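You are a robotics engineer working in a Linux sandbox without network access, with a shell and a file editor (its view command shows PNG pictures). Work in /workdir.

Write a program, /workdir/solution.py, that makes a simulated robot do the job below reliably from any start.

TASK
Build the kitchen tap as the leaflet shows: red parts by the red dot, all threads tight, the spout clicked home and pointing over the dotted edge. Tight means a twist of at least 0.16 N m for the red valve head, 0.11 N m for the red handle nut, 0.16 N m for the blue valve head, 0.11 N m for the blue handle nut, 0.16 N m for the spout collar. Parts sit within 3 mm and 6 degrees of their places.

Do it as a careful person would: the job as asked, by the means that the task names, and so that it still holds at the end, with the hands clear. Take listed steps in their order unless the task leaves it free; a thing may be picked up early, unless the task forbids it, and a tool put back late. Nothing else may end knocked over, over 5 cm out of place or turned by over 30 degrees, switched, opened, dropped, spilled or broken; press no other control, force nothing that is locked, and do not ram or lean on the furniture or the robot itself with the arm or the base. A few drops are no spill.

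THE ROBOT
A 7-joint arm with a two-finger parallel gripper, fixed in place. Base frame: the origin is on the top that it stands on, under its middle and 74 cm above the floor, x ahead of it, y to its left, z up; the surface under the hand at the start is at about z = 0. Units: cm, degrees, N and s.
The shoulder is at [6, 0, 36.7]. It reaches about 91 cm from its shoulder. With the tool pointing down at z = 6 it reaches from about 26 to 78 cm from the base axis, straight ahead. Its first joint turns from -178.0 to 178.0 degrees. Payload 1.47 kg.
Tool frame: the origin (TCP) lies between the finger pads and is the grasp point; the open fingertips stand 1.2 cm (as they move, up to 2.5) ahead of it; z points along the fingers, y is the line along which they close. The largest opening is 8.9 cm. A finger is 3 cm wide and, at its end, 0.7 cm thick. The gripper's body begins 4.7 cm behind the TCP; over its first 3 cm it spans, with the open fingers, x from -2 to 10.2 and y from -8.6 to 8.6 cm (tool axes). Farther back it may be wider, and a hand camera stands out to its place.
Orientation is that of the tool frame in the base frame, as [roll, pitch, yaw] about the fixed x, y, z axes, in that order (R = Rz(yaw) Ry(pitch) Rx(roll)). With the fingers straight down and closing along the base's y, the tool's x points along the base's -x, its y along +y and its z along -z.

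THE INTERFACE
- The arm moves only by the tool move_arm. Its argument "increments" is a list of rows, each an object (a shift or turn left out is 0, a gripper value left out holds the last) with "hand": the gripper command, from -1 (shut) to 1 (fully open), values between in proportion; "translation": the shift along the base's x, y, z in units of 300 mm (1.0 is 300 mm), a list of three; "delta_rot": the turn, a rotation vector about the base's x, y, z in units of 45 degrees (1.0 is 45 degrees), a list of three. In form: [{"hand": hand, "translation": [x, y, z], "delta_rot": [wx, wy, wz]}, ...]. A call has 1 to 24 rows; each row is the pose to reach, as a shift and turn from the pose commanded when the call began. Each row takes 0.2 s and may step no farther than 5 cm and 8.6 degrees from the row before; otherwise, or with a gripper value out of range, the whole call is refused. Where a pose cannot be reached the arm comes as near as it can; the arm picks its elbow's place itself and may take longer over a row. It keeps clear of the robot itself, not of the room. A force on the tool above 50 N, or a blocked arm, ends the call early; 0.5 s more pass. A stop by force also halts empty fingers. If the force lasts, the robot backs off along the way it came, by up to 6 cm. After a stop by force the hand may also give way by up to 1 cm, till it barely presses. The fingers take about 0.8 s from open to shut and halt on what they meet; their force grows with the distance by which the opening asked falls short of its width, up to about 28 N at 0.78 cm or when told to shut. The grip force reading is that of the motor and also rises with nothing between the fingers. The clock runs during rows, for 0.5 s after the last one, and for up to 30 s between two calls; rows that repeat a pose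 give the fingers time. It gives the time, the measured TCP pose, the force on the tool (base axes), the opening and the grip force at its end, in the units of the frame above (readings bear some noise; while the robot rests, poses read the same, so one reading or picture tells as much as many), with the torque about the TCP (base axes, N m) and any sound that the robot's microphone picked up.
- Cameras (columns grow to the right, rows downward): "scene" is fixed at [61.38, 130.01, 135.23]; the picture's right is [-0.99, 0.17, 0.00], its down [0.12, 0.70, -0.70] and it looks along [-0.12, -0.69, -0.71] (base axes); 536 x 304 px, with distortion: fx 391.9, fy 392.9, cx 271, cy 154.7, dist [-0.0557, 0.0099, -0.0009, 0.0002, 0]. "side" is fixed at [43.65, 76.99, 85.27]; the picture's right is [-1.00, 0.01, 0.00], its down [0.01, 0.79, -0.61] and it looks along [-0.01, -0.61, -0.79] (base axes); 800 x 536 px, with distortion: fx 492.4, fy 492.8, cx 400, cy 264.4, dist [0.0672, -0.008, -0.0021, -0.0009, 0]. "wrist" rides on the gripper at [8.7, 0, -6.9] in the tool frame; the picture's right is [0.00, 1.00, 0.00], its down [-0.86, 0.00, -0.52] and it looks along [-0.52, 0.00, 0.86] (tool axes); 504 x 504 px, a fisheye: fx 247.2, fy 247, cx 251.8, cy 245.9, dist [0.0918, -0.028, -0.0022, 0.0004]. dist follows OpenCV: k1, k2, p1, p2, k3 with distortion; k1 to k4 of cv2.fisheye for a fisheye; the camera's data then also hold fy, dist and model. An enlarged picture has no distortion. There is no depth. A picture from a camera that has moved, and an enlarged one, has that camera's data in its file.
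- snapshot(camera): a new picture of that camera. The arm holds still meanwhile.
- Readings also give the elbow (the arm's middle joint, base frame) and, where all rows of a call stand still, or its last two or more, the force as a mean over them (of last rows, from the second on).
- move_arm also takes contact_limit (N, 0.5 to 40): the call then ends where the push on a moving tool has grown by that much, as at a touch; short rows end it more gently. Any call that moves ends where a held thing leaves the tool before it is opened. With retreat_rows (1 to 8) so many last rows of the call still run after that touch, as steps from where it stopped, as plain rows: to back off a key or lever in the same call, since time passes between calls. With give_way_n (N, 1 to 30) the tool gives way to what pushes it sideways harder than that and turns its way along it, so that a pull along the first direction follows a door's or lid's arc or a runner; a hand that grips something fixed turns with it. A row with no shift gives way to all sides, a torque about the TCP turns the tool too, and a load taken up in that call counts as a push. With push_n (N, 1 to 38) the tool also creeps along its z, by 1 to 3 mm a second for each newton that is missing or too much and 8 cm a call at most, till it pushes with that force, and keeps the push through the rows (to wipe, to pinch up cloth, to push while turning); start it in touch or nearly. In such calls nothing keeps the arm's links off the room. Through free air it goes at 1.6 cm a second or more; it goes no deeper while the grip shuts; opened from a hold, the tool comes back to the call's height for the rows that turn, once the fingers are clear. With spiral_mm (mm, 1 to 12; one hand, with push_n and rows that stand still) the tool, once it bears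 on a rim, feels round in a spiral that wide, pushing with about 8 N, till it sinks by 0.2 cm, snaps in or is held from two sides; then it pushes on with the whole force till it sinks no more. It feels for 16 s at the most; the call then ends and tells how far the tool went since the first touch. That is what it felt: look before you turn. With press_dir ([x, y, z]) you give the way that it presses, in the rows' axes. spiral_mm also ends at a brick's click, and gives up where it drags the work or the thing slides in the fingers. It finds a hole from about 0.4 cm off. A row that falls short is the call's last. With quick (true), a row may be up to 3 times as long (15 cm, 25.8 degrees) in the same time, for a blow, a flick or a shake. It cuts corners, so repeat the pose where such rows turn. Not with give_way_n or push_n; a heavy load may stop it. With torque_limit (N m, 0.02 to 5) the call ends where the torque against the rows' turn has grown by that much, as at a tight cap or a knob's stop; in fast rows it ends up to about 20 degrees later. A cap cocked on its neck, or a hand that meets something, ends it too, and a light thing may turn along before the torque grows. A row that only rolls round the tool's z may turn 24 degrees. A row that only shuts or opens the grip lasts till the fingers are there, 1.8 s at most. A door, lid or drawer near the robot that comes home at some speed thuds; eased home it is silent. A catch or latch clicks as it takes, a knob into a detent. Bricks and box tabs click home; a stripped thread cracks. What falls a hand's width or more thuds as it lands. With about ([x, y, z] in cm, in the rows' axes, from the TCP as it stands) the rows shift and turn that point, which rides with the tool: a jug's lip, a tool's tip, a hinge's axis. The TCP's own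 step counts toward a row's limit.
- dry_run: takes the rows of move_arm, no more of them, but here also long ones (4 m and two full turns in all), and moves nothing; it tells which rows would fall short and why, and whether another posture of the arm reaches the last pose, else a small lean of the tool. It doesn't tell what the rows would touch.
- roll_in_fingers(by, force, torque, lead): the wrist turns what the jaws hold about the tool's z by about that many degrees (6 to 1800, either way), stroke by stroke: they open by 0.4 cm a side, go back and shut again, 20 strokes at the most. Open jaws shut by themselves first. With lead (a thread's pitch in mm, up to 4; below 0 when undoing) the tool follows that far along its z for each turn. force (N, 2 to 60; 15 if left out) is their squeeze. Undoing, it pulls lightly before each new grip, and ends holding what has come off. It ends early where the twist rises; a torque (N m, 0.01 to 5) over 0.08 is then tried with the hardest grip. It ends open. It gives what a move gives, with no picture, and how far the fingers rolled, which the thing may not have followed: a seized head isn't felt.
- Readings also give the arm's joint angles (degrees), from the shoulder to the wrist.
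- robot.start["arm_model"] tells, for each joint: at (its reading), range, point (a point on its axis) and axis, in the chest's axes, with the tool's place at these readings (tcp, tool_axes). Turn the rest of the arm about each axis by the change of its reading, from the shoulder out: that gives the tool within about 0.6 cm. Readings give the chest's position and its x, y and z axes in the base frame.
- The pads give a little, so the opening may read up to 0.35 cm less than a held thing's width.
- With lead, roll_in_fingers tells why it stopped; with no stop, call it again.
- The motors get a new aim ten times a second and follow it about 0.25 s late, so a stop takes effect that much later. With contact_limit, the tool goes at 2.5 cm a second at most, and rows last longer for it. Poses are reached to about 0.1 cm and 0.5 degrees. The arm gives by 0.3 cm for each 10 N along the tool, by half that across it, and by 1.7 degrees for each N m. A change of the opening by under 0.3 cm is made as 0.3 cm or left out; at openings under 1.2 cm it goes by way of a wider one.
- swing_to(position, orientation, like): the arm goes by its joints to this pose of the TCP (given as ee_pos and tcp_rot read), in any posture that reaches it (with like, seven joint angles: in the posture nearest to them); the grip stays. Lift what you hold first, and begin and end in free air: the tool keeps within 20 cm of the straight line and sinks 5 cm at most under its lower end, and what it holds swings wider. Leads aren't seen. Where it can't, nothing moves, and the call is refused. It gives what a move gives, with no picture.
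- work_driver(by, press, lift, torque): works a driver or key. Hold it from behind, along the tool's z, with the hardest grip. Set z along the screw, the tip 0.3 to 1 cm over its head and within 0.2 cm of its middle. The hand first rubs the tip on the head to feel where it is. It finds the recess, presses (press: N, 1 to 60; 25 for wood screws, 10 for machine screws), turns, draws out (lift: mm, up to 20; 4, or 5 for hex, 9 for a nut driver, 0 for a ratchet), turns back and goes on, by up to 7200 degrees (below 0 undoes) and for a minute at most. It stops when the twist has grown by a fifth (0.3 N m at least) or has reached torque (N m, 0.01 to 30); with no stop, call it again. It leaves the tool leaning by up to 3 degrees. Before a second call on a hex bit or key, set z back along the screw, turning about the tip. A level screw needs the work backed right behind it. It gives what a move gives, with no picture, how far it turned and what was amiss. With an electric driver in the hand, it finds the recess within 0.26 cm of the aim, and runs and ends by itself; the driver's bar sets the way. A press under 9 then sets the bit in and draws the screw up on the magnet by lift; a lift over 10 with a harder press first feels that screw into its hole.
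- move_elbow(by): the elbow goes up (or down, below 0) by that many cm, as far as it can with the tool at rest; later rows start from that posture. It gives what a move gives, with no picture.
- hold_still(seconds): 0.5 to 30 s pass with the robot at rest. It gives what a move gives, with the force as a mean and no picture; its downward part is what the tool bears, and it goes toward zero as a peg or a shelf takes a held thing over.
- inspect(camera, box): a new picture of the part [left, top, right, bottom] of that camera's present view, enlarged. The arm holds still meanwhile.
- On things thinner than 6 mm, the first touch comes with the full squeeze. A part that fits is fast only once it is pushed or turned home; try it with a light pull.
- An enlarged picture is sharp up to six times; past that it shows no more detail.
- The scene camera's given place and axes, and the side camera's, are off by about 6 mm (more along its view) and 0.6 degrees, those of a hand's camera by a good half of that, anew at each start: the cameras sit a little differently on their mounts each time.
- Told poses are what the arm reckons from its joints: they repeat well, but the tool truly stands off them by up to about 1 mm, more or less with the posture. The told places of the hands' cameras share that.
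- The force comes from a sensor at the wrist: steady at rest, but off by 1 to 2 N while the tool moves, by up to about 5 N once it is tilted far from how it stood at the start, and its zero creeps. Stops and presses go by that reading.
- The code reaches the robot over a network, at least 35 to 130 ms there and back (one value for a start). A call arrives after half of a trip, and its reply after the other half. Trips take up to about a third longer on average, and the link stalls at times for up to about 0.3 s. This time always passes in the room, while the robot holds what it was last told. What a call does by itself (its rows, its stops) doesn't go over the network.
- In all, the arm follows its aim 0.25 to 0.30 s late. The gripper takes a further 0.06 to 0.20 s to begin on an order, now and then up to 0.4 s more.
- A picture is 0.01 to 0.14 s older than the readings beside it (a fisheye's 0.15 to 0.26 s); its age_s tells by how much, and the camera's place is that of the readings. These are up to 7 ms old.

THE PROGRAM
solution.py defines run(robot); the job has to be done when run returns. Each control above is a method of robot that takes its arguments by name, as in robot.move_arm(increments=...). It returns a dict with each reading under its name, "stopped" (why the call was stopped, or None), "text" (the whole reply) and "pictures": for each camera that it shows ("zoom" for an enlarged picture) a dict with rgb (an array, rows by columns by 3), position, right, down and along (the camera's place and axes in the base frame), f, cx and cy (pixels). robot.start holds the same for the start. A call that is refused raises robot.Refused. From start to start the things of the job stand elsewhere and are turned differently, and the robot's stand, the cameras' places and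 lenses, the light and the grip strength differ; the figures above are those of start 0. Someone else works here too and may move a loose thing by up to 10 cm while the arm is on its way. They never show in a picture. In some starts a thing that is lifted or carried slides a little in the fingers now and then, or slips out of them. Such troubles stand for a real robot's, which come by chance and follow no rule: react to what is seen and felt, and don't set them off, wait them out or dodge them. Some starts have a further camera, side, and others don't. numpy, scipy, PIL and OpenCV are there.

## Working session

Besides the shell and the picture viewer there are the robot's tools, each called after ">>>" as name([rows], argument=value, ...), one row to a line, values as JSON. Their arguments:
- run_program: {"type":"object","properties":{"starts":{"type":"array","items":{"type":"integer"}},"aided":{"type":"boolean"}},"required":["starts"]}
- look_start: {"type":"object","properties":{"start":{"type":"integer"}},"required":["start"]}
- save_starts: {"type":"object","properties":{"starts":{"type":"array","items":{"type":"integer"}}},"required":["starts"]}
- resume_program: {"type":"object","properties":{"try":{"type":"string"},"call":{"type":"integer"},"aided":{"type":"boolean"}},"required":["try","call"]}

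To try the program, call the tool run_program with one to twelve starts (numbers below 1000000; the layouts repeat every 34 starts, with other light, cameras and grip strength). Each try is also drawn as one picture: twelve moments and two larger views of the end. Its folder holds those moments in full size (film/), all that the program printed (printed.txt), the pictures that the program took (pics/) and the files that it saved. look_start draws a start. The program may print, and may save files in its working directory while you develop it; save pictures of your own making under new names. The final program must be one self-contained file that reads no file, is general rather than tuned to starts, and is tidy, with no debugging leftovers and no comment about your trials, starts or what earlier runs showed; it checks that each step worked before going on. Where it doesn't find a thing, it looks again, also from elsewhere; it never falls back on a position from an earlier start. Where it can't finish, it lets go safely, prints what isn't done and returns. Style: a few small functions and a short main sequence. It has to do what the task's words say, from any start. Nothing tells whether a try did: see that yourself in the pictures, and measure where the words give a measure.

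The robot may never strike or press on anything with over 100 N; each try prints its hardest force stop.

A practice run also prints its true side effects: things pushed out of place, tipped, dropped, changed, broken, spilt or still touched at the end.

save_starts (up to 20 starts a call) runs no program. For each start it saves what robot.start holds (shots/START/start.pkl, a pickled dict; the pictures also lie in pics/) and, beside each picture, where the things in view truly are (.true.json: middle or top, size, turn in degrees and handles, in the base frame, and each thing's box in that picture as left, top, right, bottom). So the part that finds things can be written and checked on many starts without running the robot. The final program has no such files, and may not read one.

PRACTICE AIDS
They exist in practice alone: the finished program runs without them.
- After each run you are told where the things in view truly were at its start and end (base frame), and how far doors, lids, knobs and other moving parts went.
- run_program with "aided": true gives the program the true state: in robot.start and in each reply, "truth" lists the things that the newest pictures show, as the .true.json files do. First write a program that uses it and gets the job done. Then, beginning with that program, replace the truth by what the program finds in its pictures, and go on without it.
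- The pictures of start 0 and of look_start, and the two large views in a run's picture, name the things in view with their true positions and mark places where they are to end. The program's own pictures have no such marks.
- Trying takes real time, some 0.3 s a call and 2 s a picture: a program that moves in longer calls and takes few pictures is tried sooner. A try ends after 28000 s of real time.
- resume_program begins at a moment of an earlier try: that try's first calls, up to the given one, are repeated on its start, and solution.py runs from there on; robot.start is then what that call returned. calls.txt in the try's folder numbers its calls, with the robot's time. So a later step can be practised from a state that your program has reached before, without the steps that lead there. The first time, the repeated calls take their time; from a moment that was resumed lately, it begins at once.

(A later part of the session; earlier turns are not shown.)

>>> run_program(starts=[238,239,241,243,244,247,248,251,252,256,264,268])

```text
start 238: the program ran to its end; ended at 1258 s after 1117 calls; force stops 0; side effects: none; picture: runs/036_start238/film.png
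truly, at the start (base frame, cm): chrome rosette middle [41.8, 43.0, 0.6], turned 83.0 degrees; fibre gasket middle [52.5, 28.4, 2.2], turned -135.0 degrees; chrome rosette middle [26.9, 21.2, 0.6], turned 96.0 degrees; fibre gasket middle [47.2, 23.1, 2.2], turned -135.0 degrees; chrome rosette middle [50.9, 4.5, 1.8], turned 82.0 degrees; fibre gasket middle [41.9, 17.8, 2.2], turned -135.0 degrees; valve plunger middle [53.5, 12.5, 3.1], turned -144.0 degrees; chrome shroud middle [34.0, -25.3, 2.8], turned -157.0 degrees; cross handle middle [16.8, -18.5, 2.0], turned -135.0 degrees; valve plunger middle [51.9, 20.2, 3.1], turned -166.0 degrees; chrome shroud middle [10.2, -43.6, 3.3], turned 42.0 degrees; cross handle middle [10.5, -24.9, 2.0], turned -135.0 degrees; red valve head middle [35.0, 4.5, 1.3], turned -82.0 degrees; red handle nut middle [28.6, -2.1, 0.8], turned -2.0 degrees; blue valve head middle [43.6, 12.4, 2.3], turned 52.0 degrees; spout collar middle [22.9, -36.2, 1.0], turned 36.0 degrees
truly, at the end (base frame, cm): chrome rosette middle [43.3, -2.2, 5.3], turned 38.0 degrees; fibre gasket middle [43.3, -2.2, 7.3], turned -165.0 degrees; chrome rosette middle [30.5, -15.0, 5.3], turned 16.0 degrees; fibre gasket middle [37.0, -8.6, 7.2], turned -180.0 degrees; chrome rosette middle [37.0, -8.6, 5.3], turned 67.0 degrees; fibre gasket middle [30.6, -15.0, 7.3], turned 166.0 degrees; valve plunger middle [30.6, -15.0, 7.8], turned 171.0 degrees; chrome shroud middle [34.0, -25.3, 2.8], turned -157.0 degrees; cross handle middle [16.8, -18.5, 2.0], turned -135.0 degrees; valve plunger middle [43.4, -2.3, 7.8], turned 164.0 degrees; chrome shroud middle [10.2, -43.6, 3.3], turned 42.0 degrees; cross handle middle [10.5, -24.9, 2.0], turned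 -135.0 degrees; red valve head middle [35.0, 4.5, 1.3], turned -82.0 degrees; red handle nut middle [28.6, -2.1, 0.8], turned -2.0 degrees; blue valve head middle [52.1, -11.7, 3.6], turned -67.0 degrees; blue handle nut middle [6.4, -18.0, 2.0], turned -135.0 degrees
Trying again: the arm did not get there
The rosette has slipped out
Trying again: the arm did not get there
The blue head has slipped out
Looking for the blue head again
Looking for the blue head again
Looking for the blue head again
Looking for the blue head again
Cannot finish: the blue head is nowhere to be seen. Not done: blue head by the blue dot, red head by the red dot, shroud by the blue dot, shroud by the red dot, handle by the blue dot, handle by the red dot, blue nut by the blue dot, red nut by the red dot, spout in the middle.

start 239: the program ran to its end; ended at 3171 s after 2167 calls; force stops 0; side effects: none; picture: runs/036_start239/film.png
truly, at the start (base frame, cm): chrome rosette middle [31.8, 67.2, 0.6], turned -161.0 degrees; fibre gasket middle [17.0, 57.2, 2.2], turned -90.0 degrees; chrome rosette middle [21.3, 67.6, 0.6], turned -12.0 degrees; fibre gasket middle [17.0, 49.7, 2.2], turned -90.0 degrees; chrome rosette middle [35.0, 48.4, 1.8], turned -164.0 degrees; fibre gasket middle [17.0, 42.2, 2.2], turned -90.0 degrees; valve plunger middle [23.6, 54.7, 3.1], turned -123.0 degrees; chrome shroud middle [15.5, 25.8, 2.8], turned 10.0 degrees; cross handle middle [25.0, -1.2, 2.0], turned -90.0 degrees; valve plunger middle [23.0, 47.3, 3.1], turned 29.0 degrees; chrome shroud middle [28.0, -26.5, 2.8], turned 172.0 degrees; cross handle middle [25.0, -10.2, 2.0], turned -90.0 degrees; red valve head middle [12.0, 41.4, 1.2], turned -121.0 degrees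; red handle nut middle [39.4, -15.0, 0.8], turned -73.0 degrees; blue valve head middle [25.0, 40.5, 4.5], turned -90.0 degrees; blue handle nut middle [17.3, -8.2, 2.0], turned -90.0 degrees
truly, at the end (base frame, cm): chrome rosette middle [32.2, 11.0, 5.3], turned 154.0 degrees; fibre gasket middle [32.2, 11.0, 7.3], turned -136.0 degrees; chrome rosette middle [32.2, 19.9, 5.3], turned -49.0 degrees; fibre gasket middle [32.2, 20.0, 7.2], turned -135.0 degrees; chrome rosette middle [32.2, 29.0, 5.3], turned 180.0 degrees; fibre gasket middle [32.2, 29.0, 7.3], turned -120.0 degrees; valve plunger middle [32.2, 29.0, 7.8], turned -128.0 degrees; chrome shroud middle [32.2, 11.0, 8.6], turned -35.0 degrees; cross handle middle [32.1, 11.0, 12.3], turned 0.0 degrees; valve plunger middle [32.1, 11.0, 7.8], turned -17.0 degrees; chrome shroud middle [32.2, 29.0, 8.6], turned -113.0 degrees; cross handle middle [32.2, 29.0, 12.3], turned 0.0 degrees; red valve head middle [32.2, 29.0, 10.7], turned -40.0 degrees; red handle nut middle [32.2, 29.0, 13.9], turned -27.0 degrees; blue valve head middle [32.1, 11.0, 10.7], turned 68.0 degrees; blue handle nut middle [32.1, 11.0, 13.9], turned -25.0 degrees
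Trying again: the arm did not get there
The rosette has slipped out
Trying again: the arm did not get there
The rosette has slipped out
Looking for the rosette again
Trying again: the hand does not get at the rosette
Looking for the rosette again
Trying again: the arm did not get there
The plunger has slipped out
Trying again: the arm did not get there
The shroud has slipped out
Trying again: the arm did not get there
The handle has slipped out
BUILT

start 241: the program ran to its end; ended at 2518 s after 1782 calls; force stops 0; side effects: none; picture: runs/036_start241/film.png
truly, at the start (base frame, cm): chrome rosette middle [50.0, 39.1, 0.6], turned -115.0 degrees; fibre gasket middle [52.5, 28.4, 2.2], turned -135.0 degrees; chrome rosette middle [69.7, 26.1, 0.6], turned -83.0 degrees; fibre gasket middle [47.2, 23.1, 2.2], turned -135.0 degrees; chrome rosette middle [53.6, 5.5, 1.8], turned -41.0 degrees; fibre gasket middle [41.9, 17.8, 2.2], turned -135.0 degrees; valve plunger middle [46.6, 17.1, 3.1], turned -110.0 degrees; chrome shroud middle [20.3, -25.4, 4.0], turned -136.0 degrees; cross handle middle [14.7, -20.4, 2.0], turned -136.0 degrees; valve plunger middle [53.3, 17.1, 3.1], turned 126.0 degrees; chrome shroud middle [18.4, -32.7, 4.0], turned -8.0 degrees; cross handle middle [8.3, -26.6, 2.0], turned -136.0 degrees; red valve head middle [37.2, 8.0, 1.3], turned -28.0 degrees; red handle nut middle [-1.8, -33.5, 2.0], turned -148.0 degrees; blue valve head middle [49.7, 11.0, 2.3], turned -2.0 degrees; blue handle nut middle [4.3, -19.7, 2.0], turned -136.0 degrees
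truly, at the end (base frame, cm): chrome rosette middle [43.3, -2.3, 5.3], turned -161.0 degrees; fibre gasket middle [30.6, -15.0, 7.3], turned 165.0 degrees; chrome rosette middle [30.5, -15.0, 5.3], turned -129.0 degrees; fibre gasket middle [36.9, -8.7, 7.2], turned -1.0 degrees; chrome rosette middle [36.9, -8.6, 5.3], turned -42.0 degrees; fibre gasket middle [43.3, -2.3, 7.3], turned -165.0 degrees; valve plunger middle [30.5, -15.1, 7.8], turned -172.0 degrees; chrome shroud middle [43.3, -2.2, 8.6], turned -93.0 degrees; cross handle middle [43.3, -2.3, 12.3], turned -45.0 degrees; valve plunger middle [43.3, -2.3, 7.8], turned 111.0 degrees; chrome shroud middle [30.5, -14.9, 8.6], turned 37.0 degrees; cross handle middle [30.6, -15.0, 12.3], turned -135.0 degrees; red valve head middle [43.3, -2.3, 10.7], turned 115.0 degrees; red handle nut middle [43.3, -2.3, 13.9], turned -46.0 degrees; blue valve head middle [30.5, -15.0, 10.7], turned -57.0 degrees; blue handle nut middle [30.5, -15.0, 13.9], turned -111.0 degrees
Trying again: the arm did not get there
The gasket has slipped out
Trying again: the arm did not get there
The red head has slipped out
Trying again: the arm did not get there
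The shroud has slipped out
BUILT

start 243: the program ran to its end; ended at 2385 s after 1687 calls; force stops 0; side effects: none; picture: runs/036_start243/film.png
truly, at the start (base frame, cm): chrome rosette middle [59.9, 14.0, 1.8], turned -140.0 degrees; fibre gasket middle [48.9, 25.6, 2.2], turned -140.0 degrees; chrome rosette middle [23.3, 6.4, 0.6], turned -175.0 degrees; fibre gasket middle [43.1, 20.7, 2.2], turned -140.0 degrees; chrome rosette middle [53.8, 6.8, 1.8], turned 70.0 degrees; fibre gasket middle [37.4, 15.9, 2.2], turned -140.0 degrees; valve plunger middle [52.4, 16.9, 3.1], turned 51.0 degrees; chrome shroud middle [21.4, -38.2, 2.8], turned 176.0 degrees; cross handle middle [13.3, -22.1, 2.0], turned -135.0 degrees; valve plunger middle [46.1, 14.5, 3.1], turned 8.0 degrees; chrome shroud middle [28.3, -31.9, 2.8], turned 84.0 degrees; cross handle middle [6.9, -28.4, 2.0], turned -135.0 degrees; red valve head middle [54.5, 30.3, 1.1], turned 39.0 degrees; blue valve head middle [41.7, 5.5, 2.3], turned -137.0 degrees; blue handle nut middle [2.9, -21.6, 2.0], turned -135.0 degrees; spout collar middle [9.2, -36.1, 2.2], turned 138.0 degrees
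truly, at the end (base frame, cm): 
The rosette has slipped out over its socket
Trying again: the arm did not get there
The plunger has slipped out
Trying again: the arm did not get there
The handle has slipped out
Looking for the handle again
Trying again: the fingers met something on their way to the handle
Trying again: the fingers met something on their way to the handle
Trying again: the fingers met something on their way to the handle
Trying again: the fingers met something on their way to the handle
Trying again: the fingers met something on their way to the handle
Trying again: the fingers met something on their way to the handle
Trying again: the fingers met something on their way to the handle
Trying again: the fingers met something on their way to the handle
Trying again: the fingers met something on their way to the handle
Trying again: the fingers met something on their way to the handle
Trying again: the fingers met something on their way to the handle
Trying again: the fingers met something on their way to the handle
Cannot finish: the handle could not be fitted. Not done: handle by the red dot, blue nut by the blue dot, red nut by the red dot, spout in the middle.

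start 244: the program ran to its end; ended at 2670 s after 1860 calls; force stops 0; side effects: none; picture: runs/036_start244/film.png
truly, at the start (base frame, cm): chrome rosette middle [23.9, 60.1, 1.8], turned -104.0 degrees; fibre gasket middle [17.0, 57.2, 2.2], turned -90.0 degrees; chrome rosette middle [32.7, 54.7, 1.8], turned 167.0 degrees; fibre gasket middle [17.0, 49.7, 2.2], turned -90.0 degrees; chrome rosette middle [33.0, 41.2, 1.8], turned -90.0 degrees; fibre gasket middle [17.0, 42.2, 2.2], turned -90.0 degrees; valve plunger middle [24.3, 54.0, 3.1], turned 52.0 degrees; chrome shroud middle [41.7, -7.6, 2.8], turned 167.0 degrees; cross handle middle [25.0, -1.2, 2.0], turned -90.0 degrees; valve plunger middle [21.3, 45.4, 3.1], turned -80.0 degrees; chrome shroud middle [34.2, -2.9, 4.0], turned 42.0 degrees; cross handle middle [25.0, -10.2, 2.0], turned -90.0 degrees; red valve head middle [12.9, 65.8, 1.3], turned 11.0 degrees; red handle nut middle [19.5, 28.0, 0.8], turned -160.0 degrees; blue valve head middle [23.0, 40.2, 2.3], turned 76.0 degrees; blue handle nut middle [17.3, -8.2, 2.0], turned -90.0 degrees
truly, at the end (base frame, cm): chrome rosette middle [32.2, 20.0, 5.3], turned -149.0 degrees; fibre gasket middle [32.2, 29.0, 7.3], turned -120.0 degrees; chrome rosette middle [32.2, 29.0, 5.3], turned 153.0 degrees; fibre gasket middle [32.2, 11.0, 7.3], turned -135.0 degrees; chrome rosette middle [32.2, 11.0, 5.3], turned -120.0 degrees; fibre gasket middle [32.2, 20.0, 7.3], turned -135.0 degrees; valve plunger middle [32.3, 29.0, 7.8], turned 34.0 degrees; chrome shroud middle [32.1, 29.0, 8.6], turned -13.0 degrees; cross handle middle [32.2, 11.0, 12.3], turned -11.0 degrees; valve plunger middle [32.3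, 11.0, 7.8], turned -143.0 degrees; chrome shroud middle [32.2, 11.0, 8.6], turned 74.0 degrees; cross handle middle [32.2, 29.0, 12.3], turned -90.0 degrees; red valve head middle [32.2, 29.0, 10.7], turned 20.0 degrees; red handle nut middle [32.2, 29.0, 13.9], turned 171.0 degrees; blue valve head middle [32.2, 11.0, 10.7], turned -58.0 degrees; blue handle nut middle [32.2, 11.0, 13.9], turned -62.0 degrees
Trying again: the rosette is no longer where it was
Looking for the rosette again
Trying again: the arm did not get there
The plunger has slipped out
Trying again: the arm did not get there
The shroud has slipped out
Trying again: the arm did not get there
The blue nut has slipped out
Trying again: the arm did not get there
The red nut has slipped out
BUILT

start 247: the program ran to its end; ended at 3117 s after 2233 calls; force stops 0; side effects: tap swan is still touched; picture: runs/036_start247/film.png
truly, at the start (base frame, cm): chrome rosette middle [74.4, 22.3, 0.6], turned -25.0 degrees; fibre gasket middle [52.5, 28.4, 2.2], turned -135.0 degrees; chrome rosette middle [66.5, 28.1, 0.6], turned -10.0 degrees; fibre gasket middle [47.2, 23.1, 2.2], turned -135.0 degrees; chrome rosette middle [33.2, 10.3, 0.6], turned 139.0 degrees; fibre gasket middle [41.9, 17.8, 2.2], turned -135.0 degrees; valve plunger middle [53.5, 20.7, 3.1], turned 28.0 degrees; chrome shroud middle [30.4, -28.7, 2.8], turned -125.0 degrees; cross handle middle [16.8, -18.5, 2.0], turned -135.0 degrees; valve plunger middle [48.4, 19.1, 3.1], turned -132.0 degrees; chrome shroud middle [17.2, -28.8, 4.0], turned -135.0 degrees; cross handle middle [10.5, -24.9, 2.0], turned -135.0 degrees; red valve head middle [61.5, 23.2, 2.3], turned 90.0 degrees; red handle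 nut middle [13.9, -33.4, 2.0], turned -129.0 degrees; blue valve head middle [46.3, 11.0, 4.5], turned -135.0 degrees; blue handle nut middle [6.4, -18.0, 2.0], turned -135.0 degrees
truly, at the end (base frame, cm): chrome rosette middle [30.6, -14.9, 5.3], turned -78.0 degrees; fibre gasket middle [30.6, -15.0, 7.3], turned 164.0 degrees; chrome rosette middle [36.9, -8.7, 5.3], turned -56.0 degrees; fibre gasket middle [43.3, -2.3, 7.3], turned -165.0 degrees; chrome rosette middle [43.2, -2.3, 5.3], turned 125.0 degrees; fibre gasket middle [36.9, -8.6, 7.2], turned -179.0 degrees; valve plunger middle [43.3, -2.2, 7.8], turned -3.0 degrees; chrome shroud middle [30.6, -15.0, 8.6], turned -107.0 degrees; cross handle middle [43.3, -2.3, 12.3], turned 45.0 degrees; valve plunger middle [30.5, -15.0, 7.8], turned 160.0 degrees; chrome shroud middle [43.3, -2.2, 8.6], turned 75.0 degrees; cross handle middle [30.5, -15.0, 12.3], turned -135.0 degrees; red valve head middle [43.3, -2.3, 10.7], turned -26.0 degrees; red handle nut middle [43.3, -2.3, 13.9], turned 166.0 degrees; blue valve head middle [30.5, -15.0, 10.7], turned 169.0 degrees; blue handle nut middle [30.5, -15.0, 13.9], turned -106.0 degrees
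The blue head has slipped out over its socket
Trying again: the blue head has come off the tap
Trying again: the arm did not get there
The red head has slipped out
Trying again: the arm did not get there
The shroud has slipped out
The handle has slipped out over its socket
Trying again: the handle has come off the tap
Trying again: the hand does not get at the handle
Trying again: the arm did not get there
The spout has slipped out
Trying again: the spout's foot is not to be seen
Trying again: the spout's foot is not to be seen
Trying again: the spout's foot is not to be seen
Trying again: the spout's foot is not to be seen
Trying again: the spout's foot is not to be seen
Trying again: the spout's foot is not to be seen
Trying again: the spout's foot is not to be seen
Trying again: the spout's foot is not to be seen
Trying again: the spout's foot is not to be seen
Trying again: the spout's foot is not to be seen
Trying again: the spout's foot is not to be seen
Trying again: the spout's foot is not to be seen
Trying again: the spout's foot is not to be seen
Cannot finish: the spout could not be fitted. Not done: spout in the middle.

start 248: the program ran to its end; ended at 2407 s after 1962 calls; force stops 0; side effects: none; picture: runs/036_start248/film.png
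truly, at the start (base frame, cm): chrome rosette middle [4.2, 70.1, 0.6], turned 170.0 degrees; fibre gasket middle [17.0, 67.2, 2.2], turned -90.0 degrees; chrome rosette middle [11.0, 40.2, 0.6], turned -150.0 degrees; fibre gasket middle [17.0, 59.7, 2.2], turned -90.0 degrees; chrome rosette middle [33.0, 51.2, 1.8], turned -90.0 degrees; fibre gasket middle [17.0, 52.2, 2.2], turned -90.0 degrees; valve plunger middle [29.4, 61.0, 3.1], turned -153.0 degrees; chrome shroud middle [39.8, -5.9, 3.3], turned 97.0 degrees; cross handle middle [25.1, 5.7, 2.0], turned -91.0 degrees; valve plunger middle [29.5, 56.9, 3.1], turned 66.0 degrees; chrome shroud middle [36.3, 6.8, 4.0], turned 102.0 degrees; cross handle middle [24.9, -3.3, 2.0], turned -91.0 degrees; red valve head middle [21.8, 42.3, 1.1], turned 16.0 degrees; red handle nut middle [42.8, 17.9, 0.8], turned -43.0 degrees; blue valve head middle [24.0, 54.0, 2.3], turned 34.0 degrees; blue handle nut middle [17.2, -1.1, 2.0], turned -91.0 degrees
truly, at the end (base frame, cm): chrome rosette middle [32.2, 30.0, 5.3], turned 125.0 degrees; fibre gasket middle [32.2, 21.0, 7.3], turned -120.0 degrees; chrome rosette middle [32.2, 39.0, 5.3], turned -180.0 degrees; fibre gasket middle [32.2, 30.0, 7.2], turned -120.0 degrees; chrome rosette middle [32.2, 21.0, 5.3], turned -104.0 degrees; fibre gasket middle [32.2, 39.0, 7.3], turned -105.0 degrees; valve plunger middle [32.3, 21.0, 7.8], turned 177.0 degrees; chrome shroud middle [32.2, 21.0, 8.6], turned 96.0 degrees; cross handle middle [25.1, 5.7, 2.0], turned -91.0 degrees; valve plunger middle [32.3, 39.0, 7.8], turned 51.0 degrees; chrome shroud middle [43.0, 33.3, 2.1], turned 3.0 degrees; cross handle middle [24.9, -3.3, 2.0], turned -91.0 degrees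; red valve head middle [32.2, 39.0, 10.7], turned 21.0 degrees; red handle nut middle [42.8, 17.9, 0.8], turned -43.0 degrees; blue valve head middle [32.2, 21.0, 10.7], turned 1.0 degrees; blue handle nut middle [17.2, -1.1, 2.0], turned -91.0 degrees
Trying again: the arm did not get there
The collar has slipped out
Looking for the collar again
Looking for the collar again
Trying again: the fingers did not close on the collar
The shroud has slipped out over its socket
Trying again: the shroud has come off the tap
Looking for the shroud again
Looking for the shroud again
Looking for the shroud again
Looking for the shroud again
Cannot finish: the shroud is nowhere to be seen. Not done: shroud by the red dot, handle by the blue dot, handle by the red dot, blue nut by the blue dot, red nut by the red dot, spout in the middle.

start 251: the program ran to its end; ended at 1400 s after 1183 calls; force stops 0; side effects: none; picture: runs/036_start251/film.png
truly, at the start (base frame, cm): chrome rosette middle [70.7, 35.1, 1.8], turned 96.0 degrees; fibre gasket middle [66.0, 42.8, 2.2], turned -134.0 degrees; chrome rosette middle [73.2, 47.0, 1.2], turned 6.0 degrees; fibre gasket middle [60.9, 37.4, 2.2], turned -134.0 degrees; chrome rosette middle [42.5, 17.0, 0.6], turned 129.0 degrees; fibre gasket middle [55.7, 32.0, 2.2], turned -134.0 degrees; valve plunger middle [67.5, 29.4, 3.1], turned -159.0 degrees; chrome shroud middle [9.4, -19.9, 2.8], turned 129.0 degrees; cross handle middle [31.0, -4.4, 2.0], turned -135.0 degrees; valve plunger middle [64.0, 32.6, 3.1], turned -39.0 degrees; chrome shroud middle [44.1, -15.3, 2.8], turned -21.0 degrees; cross handle middle [24.6, -10.7, 2.0], turned -135.0 degrees; red valve head middle [51.1, 22.8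, 1.3], turned 47.0 degrees; red handle nut middle [38.0, 8.1, 0.8], turned 116.0 degrees; blue valve head middle [63.7, 23.9, 2.3], turned -79.0 degrees; blue handle nut middle [20.6, -3.9, 2.0], turned -135.0 degrees
truly, at the end (base frame, cm): chrome rosette middle [44.7, -0.8, 5.3], turned 67.0 degrees; fibre gasket middle [51.1, 5.5, 7.3], turned -165.0 degrees; chrome rosette middle [51.0, 5.5, 5.3], turned -53.0 degrees; fibre gasket middle [44.8, -0.8, 7.3], turned -165.0 degrees; chrome rosette middle [57.4, 11.9, 5.3], turned 128.0 degrees; fibre gasket middle [58.7, 19.4, 0.2], turned 61.0 degrees; valve plunger middle [57.5, 11.9, 7.8], turned -174.0 degrees; chrome shroud middle [9.4, -19.9, 2.8], turned 129.0 degrees; cross handle middle [31.0, -4.4, 2.0], turned -135.0 degrees; valve plunger middle [44.7, -0.8, 7.8], turned -69.0 degrees; chrome shroud middle [44.1, -15.3, 2.8], turned -21.0 degrees; cross handle middle [24.6, -10.7, 2.0], turned -135.0 degrees; red valve head middle [64.7, 33.7, 4.5], turned 180.0 degrees; red handle nut middle [38.0, 8.1, 0.8], turned 116.0 degrees; blue valve head middle [69.5, 21.0, 4.5], turned 165.0 degrees; blue handle nut middle [20.6, -3.9, 2.0], turned -135.0 degrees
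Trying again: the arm did not get there
The rosette has slipped out
Trying again: the arm did not get there
The gasket has slipped out
Trying again: the fingers met something on their way to the gasket
Trying again: the fingers met something on their way to the gasket
Trying again: the fingers met something on their way to the gasket
Trying again: the fingers met something on their way to the gasket
Trying again: the hand does not get at the gasket
Trying again: the hand does not get at the gasket
Trying again: the hand does not get at the gasket
Trying again: the hand does not get at the gasket
Cannot finish: the gasket could not be fitted. Not done: gasket by the red dot, collar in the middle, blue head by the blue dot, red head by the red dot, shroud by the blue dot, shroud by the red dot, handle by the blue dot, handle by the red dot, blue nut by the blue dot, red nut by the red dot, spout in the middle.

start 252: the program ran to its end; ended at 2222 s after 1775 calls; force stops 0; side effects: none; picture: runs/036_start252/film.png
truly, at the start (base frame, cm): chrome rosette middle [68.8, 19.0, 0.6], turned -176.0 degrees; fibre gasket middle [48.9, 24.9, 2.2], turned -135.0 degrees; chrome rosette middle [28.5, 16.2, 0.6], turned 156.0 degrees; fibre gasket middle [43.6, 19.6, 2.2], turned -135.0 degrees; chrome rosette middle [27.0, 1.0, 0.6], turned 120.0 degrees; fibre gasket middle [38.3, 14.3, 2.2], turned -135.0 degrees; valve plunger middle [49.7, 16.9, 3.1], turned -51.0 degrees; chrome shroud middle [22.2, -37.1, 2.8], turned 166.0 degrees; cross handle middle [13.3, -22.1, 2.0], turned -135.0 degrees; valve plunger middle [47.0, 15.1, 3.1], turned -59.0 degrees; chrome shroud middle [2.1, -46.7, 2.8], turned -147.0 degrees; cross handle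 middle [6.9, -28.4, 2.0], turned -135.0 degrees; red valve head middle [59.2, 28.4, 1.3], turned 35.0 degrees; red handle nut middle [-2.9, -37.8, 1.3], turned -174.0 degrees; blue valve head middle [40.5, 7.3, 2.3], turned -77.0 degrees; blue handle nut middle [2.9, -21.6, 2.0], turned -135.0 degrees
truly, at the end (base frame, cm): chrome rosette middle [26.9, -18.5, 5.3], turned 123.0 degrees; fibre gasket middle [39.8, -5.8, 7.3], turned 60.0 degrees; chrome rosette middle [33.3, -12.2, 5.3], turned 96.0 degrees; fibre gasket middle [27.0, -18.5, 7.3], turned 150.0 degrees; chrome rosette middle [39.8, -5.9, 5.3], turned 105.0 degrees; fibre gasket middle [33.4, -12.2, 7.2], turned 135.0 degrees; valve plunger middle [39.7, -5.9, 7.8], turned -81.0 degrees; chrome shroud middle [39.7, -5.8, 8.6], turned -149.0 degrees; cross handle middle [39.8, -5.8, 12.3], turned -46.0 degrees; valve plunger middle [27.0, -18.5, 7.8], turned -119.0 degrees; chrome shroud middle [27.0, -18.5, 8.6], turned -118.0 degrees; cross handle middle [27.0, -18.5, 12.3], turned -135.0 degrees; red valve head middle [39.7, -5.8, 10.7], turned -73.0 degrees; red handle nut middle [-2.9, -37.8, 1.3], turned -174.0 degrees; blue valve head middle [27.0, -18.5, 10.7], turned -131.0 degrees; blue handle nut middle [16.6, -11.8, 0.8], turned -120.0 degrees
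Trying again: the arm did not get there
The gasket has slipped out
The blue nut has slipped out over its socket
Trying again: the blue nut has come off the tap
Looking for the blue nut again
Looking for the blue nut again
Looking for the blue nut again
Looking for the blue nut again
Cannot finish: the blue nut is nowhere to be seen. Not done: blue nut by the blue dot, red nut by the red dot, spout in the middle.

start 256: the program ran to its end; ended at 3402 s after 2401 calls; force stops 0; side effects: none; picture: runs/036_start256/film.png
truly, at the start (base frame, cm): chrome rosette middle [33.7, 69.1, 1.8], turned 85.0 degrees; fibre gasket middle [17.0, 67.2, 2.2], turned -90.0 degrees; chrome rosette middle [12.3, 41.5, 0.6], turned -21.0 degrees; fibre gasket middle [17.0, 59.7, 2.2], turned -90.0 degrees; chrome rosette middle [33.0, 51.2, 1.8], turned -90.0 degrees; fibre gasket middle [17.0, 52.2, 2.2], turned -90.0 degrees; valve plunger middle [21.0, 55.9, 3.1], turned -172.0 degrees; chrome shroud middle [35.9, 10.1, 4.0], turned 173.0 degrees; cross handle middle [25.0, 8.8, 2.0], turned -90.0 degrees; valve plunger middle [26.9, 58.5, 3.1], turned 141.0 degrees; chrome shroud middle [40.7, -6.1, 2.8], turned -77.0 degrees; cross handle middle [25.0, -0.2, 2.0], turned -90.0 degrees; red valve head middle [15.6, 79.0, 1.3], turned 134.0 degrees; red handle nut middle [39.9, 18.7, 0.8], turned -111.0 degrees; blue valve head middle [27.0, 51.5, 2.3], turned -76.0 degrees; blue handle nut middle [17.3, 1.8, 2.0], turned -90.0 degrees
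truly, at the end (base frame, cm): chrome rosette middle [32.2, 39.0, 5.3], turned 20.0 degrees; fibre gasket middle [32.1, 21.0, 7.3], turned 0.0 degrees; chrome rosette middle [32.2, 30.0, 5.3], turned -51.0 degrees; fibre gasket middle [32.1, 30.0, 7.3], turned -120.0 degrees; chrome rosette middle [32.1, 21.0, 5.3], turned -75.0 degrees; fibre gasket middle [32.2, 39.1, 7.3], turned 1.0 degrees; valve plunger middle [32.1, 21.0, 7.8], turned 158.0 degrees; chrome shroud middle [32.1, 21.1, 8.6], turned -156.0 degrees; cross handle middle [32.2, 21.0, 12.3], turned -91.0 degrees; valve plunger middle [32.2, 39.1, 7.8], turned 112.0 degrees; chrome shroud middle [32.2, 38.9, 8.6], turned 89.0 degrees; cross handle middle [32.2, 39.0, 12.3], turned -88.0 degrees; red valve head middle [32.2, 39.0, 10.7], turned 61.0 degrees; red handle nut middle [32.2, 39.0, 13.9], turned -61.0 degrees; blue valve head middle [32.1, 21.0, 10.7], turned -37.0 degrees; blue handle nut middle [32.1, 21.0, 13.9], turned -62.0 degrees
Trying again: the arm did not get there
The rosette has slipped out
Trying again: the arm did not get there
The plunger has slipped out
Trying again: the arm did not get there
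The gasket has slipped out
Trying again: the arm did not get there
The gasket has slipped out
Trying again: the fingers did not close on the gasket
Looking for the gasket again
Trying again: the arm did not get there
The red head has slipped out
Trying again: the arm did not get there
The shroud has slipped out
Trying again: the arm did not get there
The spout has slipped out
BUILT

start 264: the program ran to its end; ended at 2637 s after 1986 calls; force stops 0; side effects: none; picture: runs/036_start264/film.png
truly, at the start (base frame, cm): chrome rosette middle [35.6, 70.6, 1.8], turned -85.0 degrees; fibre gasket middle [17.0, 67.2, 2.2], turned -90.0 degrees; chrome rosette middle [31.9, 61.3, 1.8], turned 167.0 degrees; fibre gasket middle [17.0, 59.7, 2.2], turned -90.0 degrees; chrome rosette middle [2.6, 46.3, 0.6], turned -173.0 degrees; fibre gasket middle [17.0, 52.2, 2.2], turned -90.0 degrees; valve plunger middle [21.3, 58.6, 3.1], turned -162.0 degrees; chrome shroud middle [39.7, -7.5, 3.3], turned 170.0 degrees; cross handle middle [25.0, 8.8, 2.0], turned -90.0 degrees; valve plunger middle [25.0, 56.5, 3.1], turned -90.0 degrees; chrome shroud middle [42.5, 8.2, 2.8], turned 113.0 degrees; cross handle middle [25.0, -0.2, 2.0], turned -90.0 degrees; red valve head middle [8.9, 75.2, 1.3], turned 118.0 degrees; red handle nut middle [19.3, 20.1, 0.8], turned 105.0 degrees; blue valve head middle [25.0, 50.5, 4.5], turned -90.0 degrees; blue handle nut middle [17.3, 1.8, 2.0], turned -90.0 degrees
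truly, at the end (base frame, cm): chrome rosette middle [32.3, 30.0, 5.3], turned -100.0 degrees; fibre gasket middle [32.2, 21.0, 7.3], turned -150.0 degrees; chrome rosette middle [32.2, 21.0, 5.3], turned 151.0 degrees; fibre gasket middle [32.2, 39.0, 7.3], turned -106.0 degrees; chrome rosette middle [32.2, 39.1, 5.3], turned 169.0 degrees; fibre gasket middle [32.2, 30.0, 7.2], turned -120.0 degrees; valve plunger middle [32.2, 21.0, 7.8], turned 168.0 degrees; chrome shroud middle [32.2, 39.0, 8.6], turned -133.0 degrees; cross handle middle [32.2, 21.0, 12.3], turned -90.0 degrees; valve plunger middle [32.3, 39.0, 7.8], turned -105.0 degrees; chrome shroud middle [32.2, 21.0, 8.6], turned 143.0 degrees; cross handle middle [32.2, 39.0, 12.3], turned -90.0 degrees; red valve head middle [32.2, 39.0, 10.7], turned 32.0 degrees; red handle nut middle [32.2, 39.0, 13.9], turned 105.0 degrees; blue valve head middle [32.2, 21.0, 10.7], turned 66.0 degrees; blue handle nut middle [32.2, 21.0, 13.9], turned -74.0 degrees
Trying again: the arm did not get there
The rosette has slipped out
Trying again: the arm did not get there
The rosette has slipped out
The gasket has slipped out over its socket
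Trying again: the gasket has come off the tap
Trying again: the arm did not get there
The spout has slipped out
Trying again: the arm did not get there
The spout has slipped out
BUILT

start 268: the program ran to its end; ended at 1173 s after 1018 calls; force stops 0; side effects: none; picture: runs/036_start268/film.png
truly, at the start (base frame, cm): chrome rosette middle [0.3, 48.9, 0.6], turned 68.0 degrees; fibre gasket middle [17.0, 67.2, 2.2], turned -90.0 degrees; chrome rosette middle [18.3, 39.6, 0.6], turned 142.0 degrees; fibre gasket middle [17.0, 59.7, 2.2], turned -90.0 degrees; chrome rosette middle [31.1, 72.1, 1.8], turned 61.0 degrees; fibre gasket middle [17.0, 52.2, 2.2], turned -90.0 degrees; valve plunger middle [21.5, 62.1, 3.1], turned -152.0 degrees; chrome shroud middle [42.0, 18.9, 2.8], turned 166.0 degrees; cross handle middle [25.0, 8.8, 2.0], turned -90.0 degrees; valve plunger middle [29.1, 55.1, 3.1], turned 158.0 degrees; chrome shroud middle [28.6, -16.0, 2.8], turned 68.0 degrees; cross handle middle [25.0, -0.2, 2.0], turned -90.0 degrees; red valve head middle [16.2, 76.4, 1.3], turned -178.0 degrees; red handle nut middle [33.4, -1.2, 2.0], turned 97.0 degrees; blue valve head middle [25.0, 50.5, 4.5], turned -90.0 degrees; blue handle nut middle [17.3, 1.8, 2.0], turned -90.0 degrees
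truly, at the end (base frame, cm): chrome rosette middle [32.3, 21.0, 5.3], turned 23.0 degrees; fibre gasket middle [17.0, 67.2, 2.2], turned -90.0 degrees; chrome rosette middle [32.2, 39.0, 5.3], turned 142.0 degrees; fibre gasket middle [17.0, 59.7, 2.2], turned -90.0 degrees; chrome rosette middle [32.2, 30.0, 5.3], turned 31.0 degrees; fibre gasket middle [17.0, 52.2, 2.2], turned -90.0 degrees; valve plunger middle [28.3, 62.6, 1.8], turned -59.0 degrees; chrome shroud middle [42.0, 18.9, 2.8], turned 166.0 degrees; cross handle middle [25.0, 8.8, 2.0], turned -90.0 degrees; valve plunger middle [32.2, 21.0, 7.8], turned 145.0 degrees; chrome shroud middle [28.6, -16.0, 2.8], turned 68.0 degrees; cross handle middle [25.0, -0.2, 2.0], turned -90.0 degrees; red valve head middle [16.2, 76.4, 1.3], turned -178.0 degrees; red handle nut middle [33.4, -1.2, 2.0], turned 97.0 degrees; blue valve head middle [25.0, 50.5, 4.5], turned -90.0 degrees; spout collar middle [38.2, 3.6, 1.9], turned -166.0 degrees
Trying again: the arm did not get there
The plunger has slipped out
Trying again: the arm did not get there
The plunger has slipped out
Cannot finish: the plunger could not be fitted. Not done: plunger by the red dot, gasket by the blue dot, gasket in the middle, gasket by the red dot, collar in the middle, blue head by the blue dot, red head by the red dot, shroud by the blue dot, shroud by the red dot, handle by the blue dot, handle by the red dot, blue nut by the blue dot, red nut by the red dot, spout in the middle.
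```

```bash
cd /workdir; echo '{}' > skip.json; ls src; wc -l src/*; cat build.sh; cat lg.sh
```

```text
p1_geometry.py
p2_shapes.py
p3_vision.py
p4_finding.py
p5_arm.py
p6_looking.py
p7_planning.py
p8_handling.py
   137 src/p1_geometry.py
   332 src/p2_shapes.py
   197 src/p3_vision.py
   421 src/p4_finding.py
   360 src/p5_arm.py
   203 src/p6_looking.py
   296 src/p7_planning.py
   527 src/p8_handling.py
  2473 total
#!/bin/sh
# build.sh: development build; build.sh final: without the debug lines
cd /workdir && cat src/p*.py > tap.py
if [ "$1" = final ]; then grep -v '#D$' tap.py > solution.py; else cp tap.py solution.py; fi
#!/bin/sh
# compact view of a log
grep -v "^      \|\[k \|^places" runs/$1/log.txt | sed -e 's/array(//g; s/\])/]/g; s/  */ /g; s/\[ /[/g; s/ \]/]/g; s/ ,/,/g; s/\b0\.\([0-9]\)/.\1/g; s/-0\.\([],  ]\)/0\1/g' -e "s/'//g" | cut -c1-${2:-200}
```

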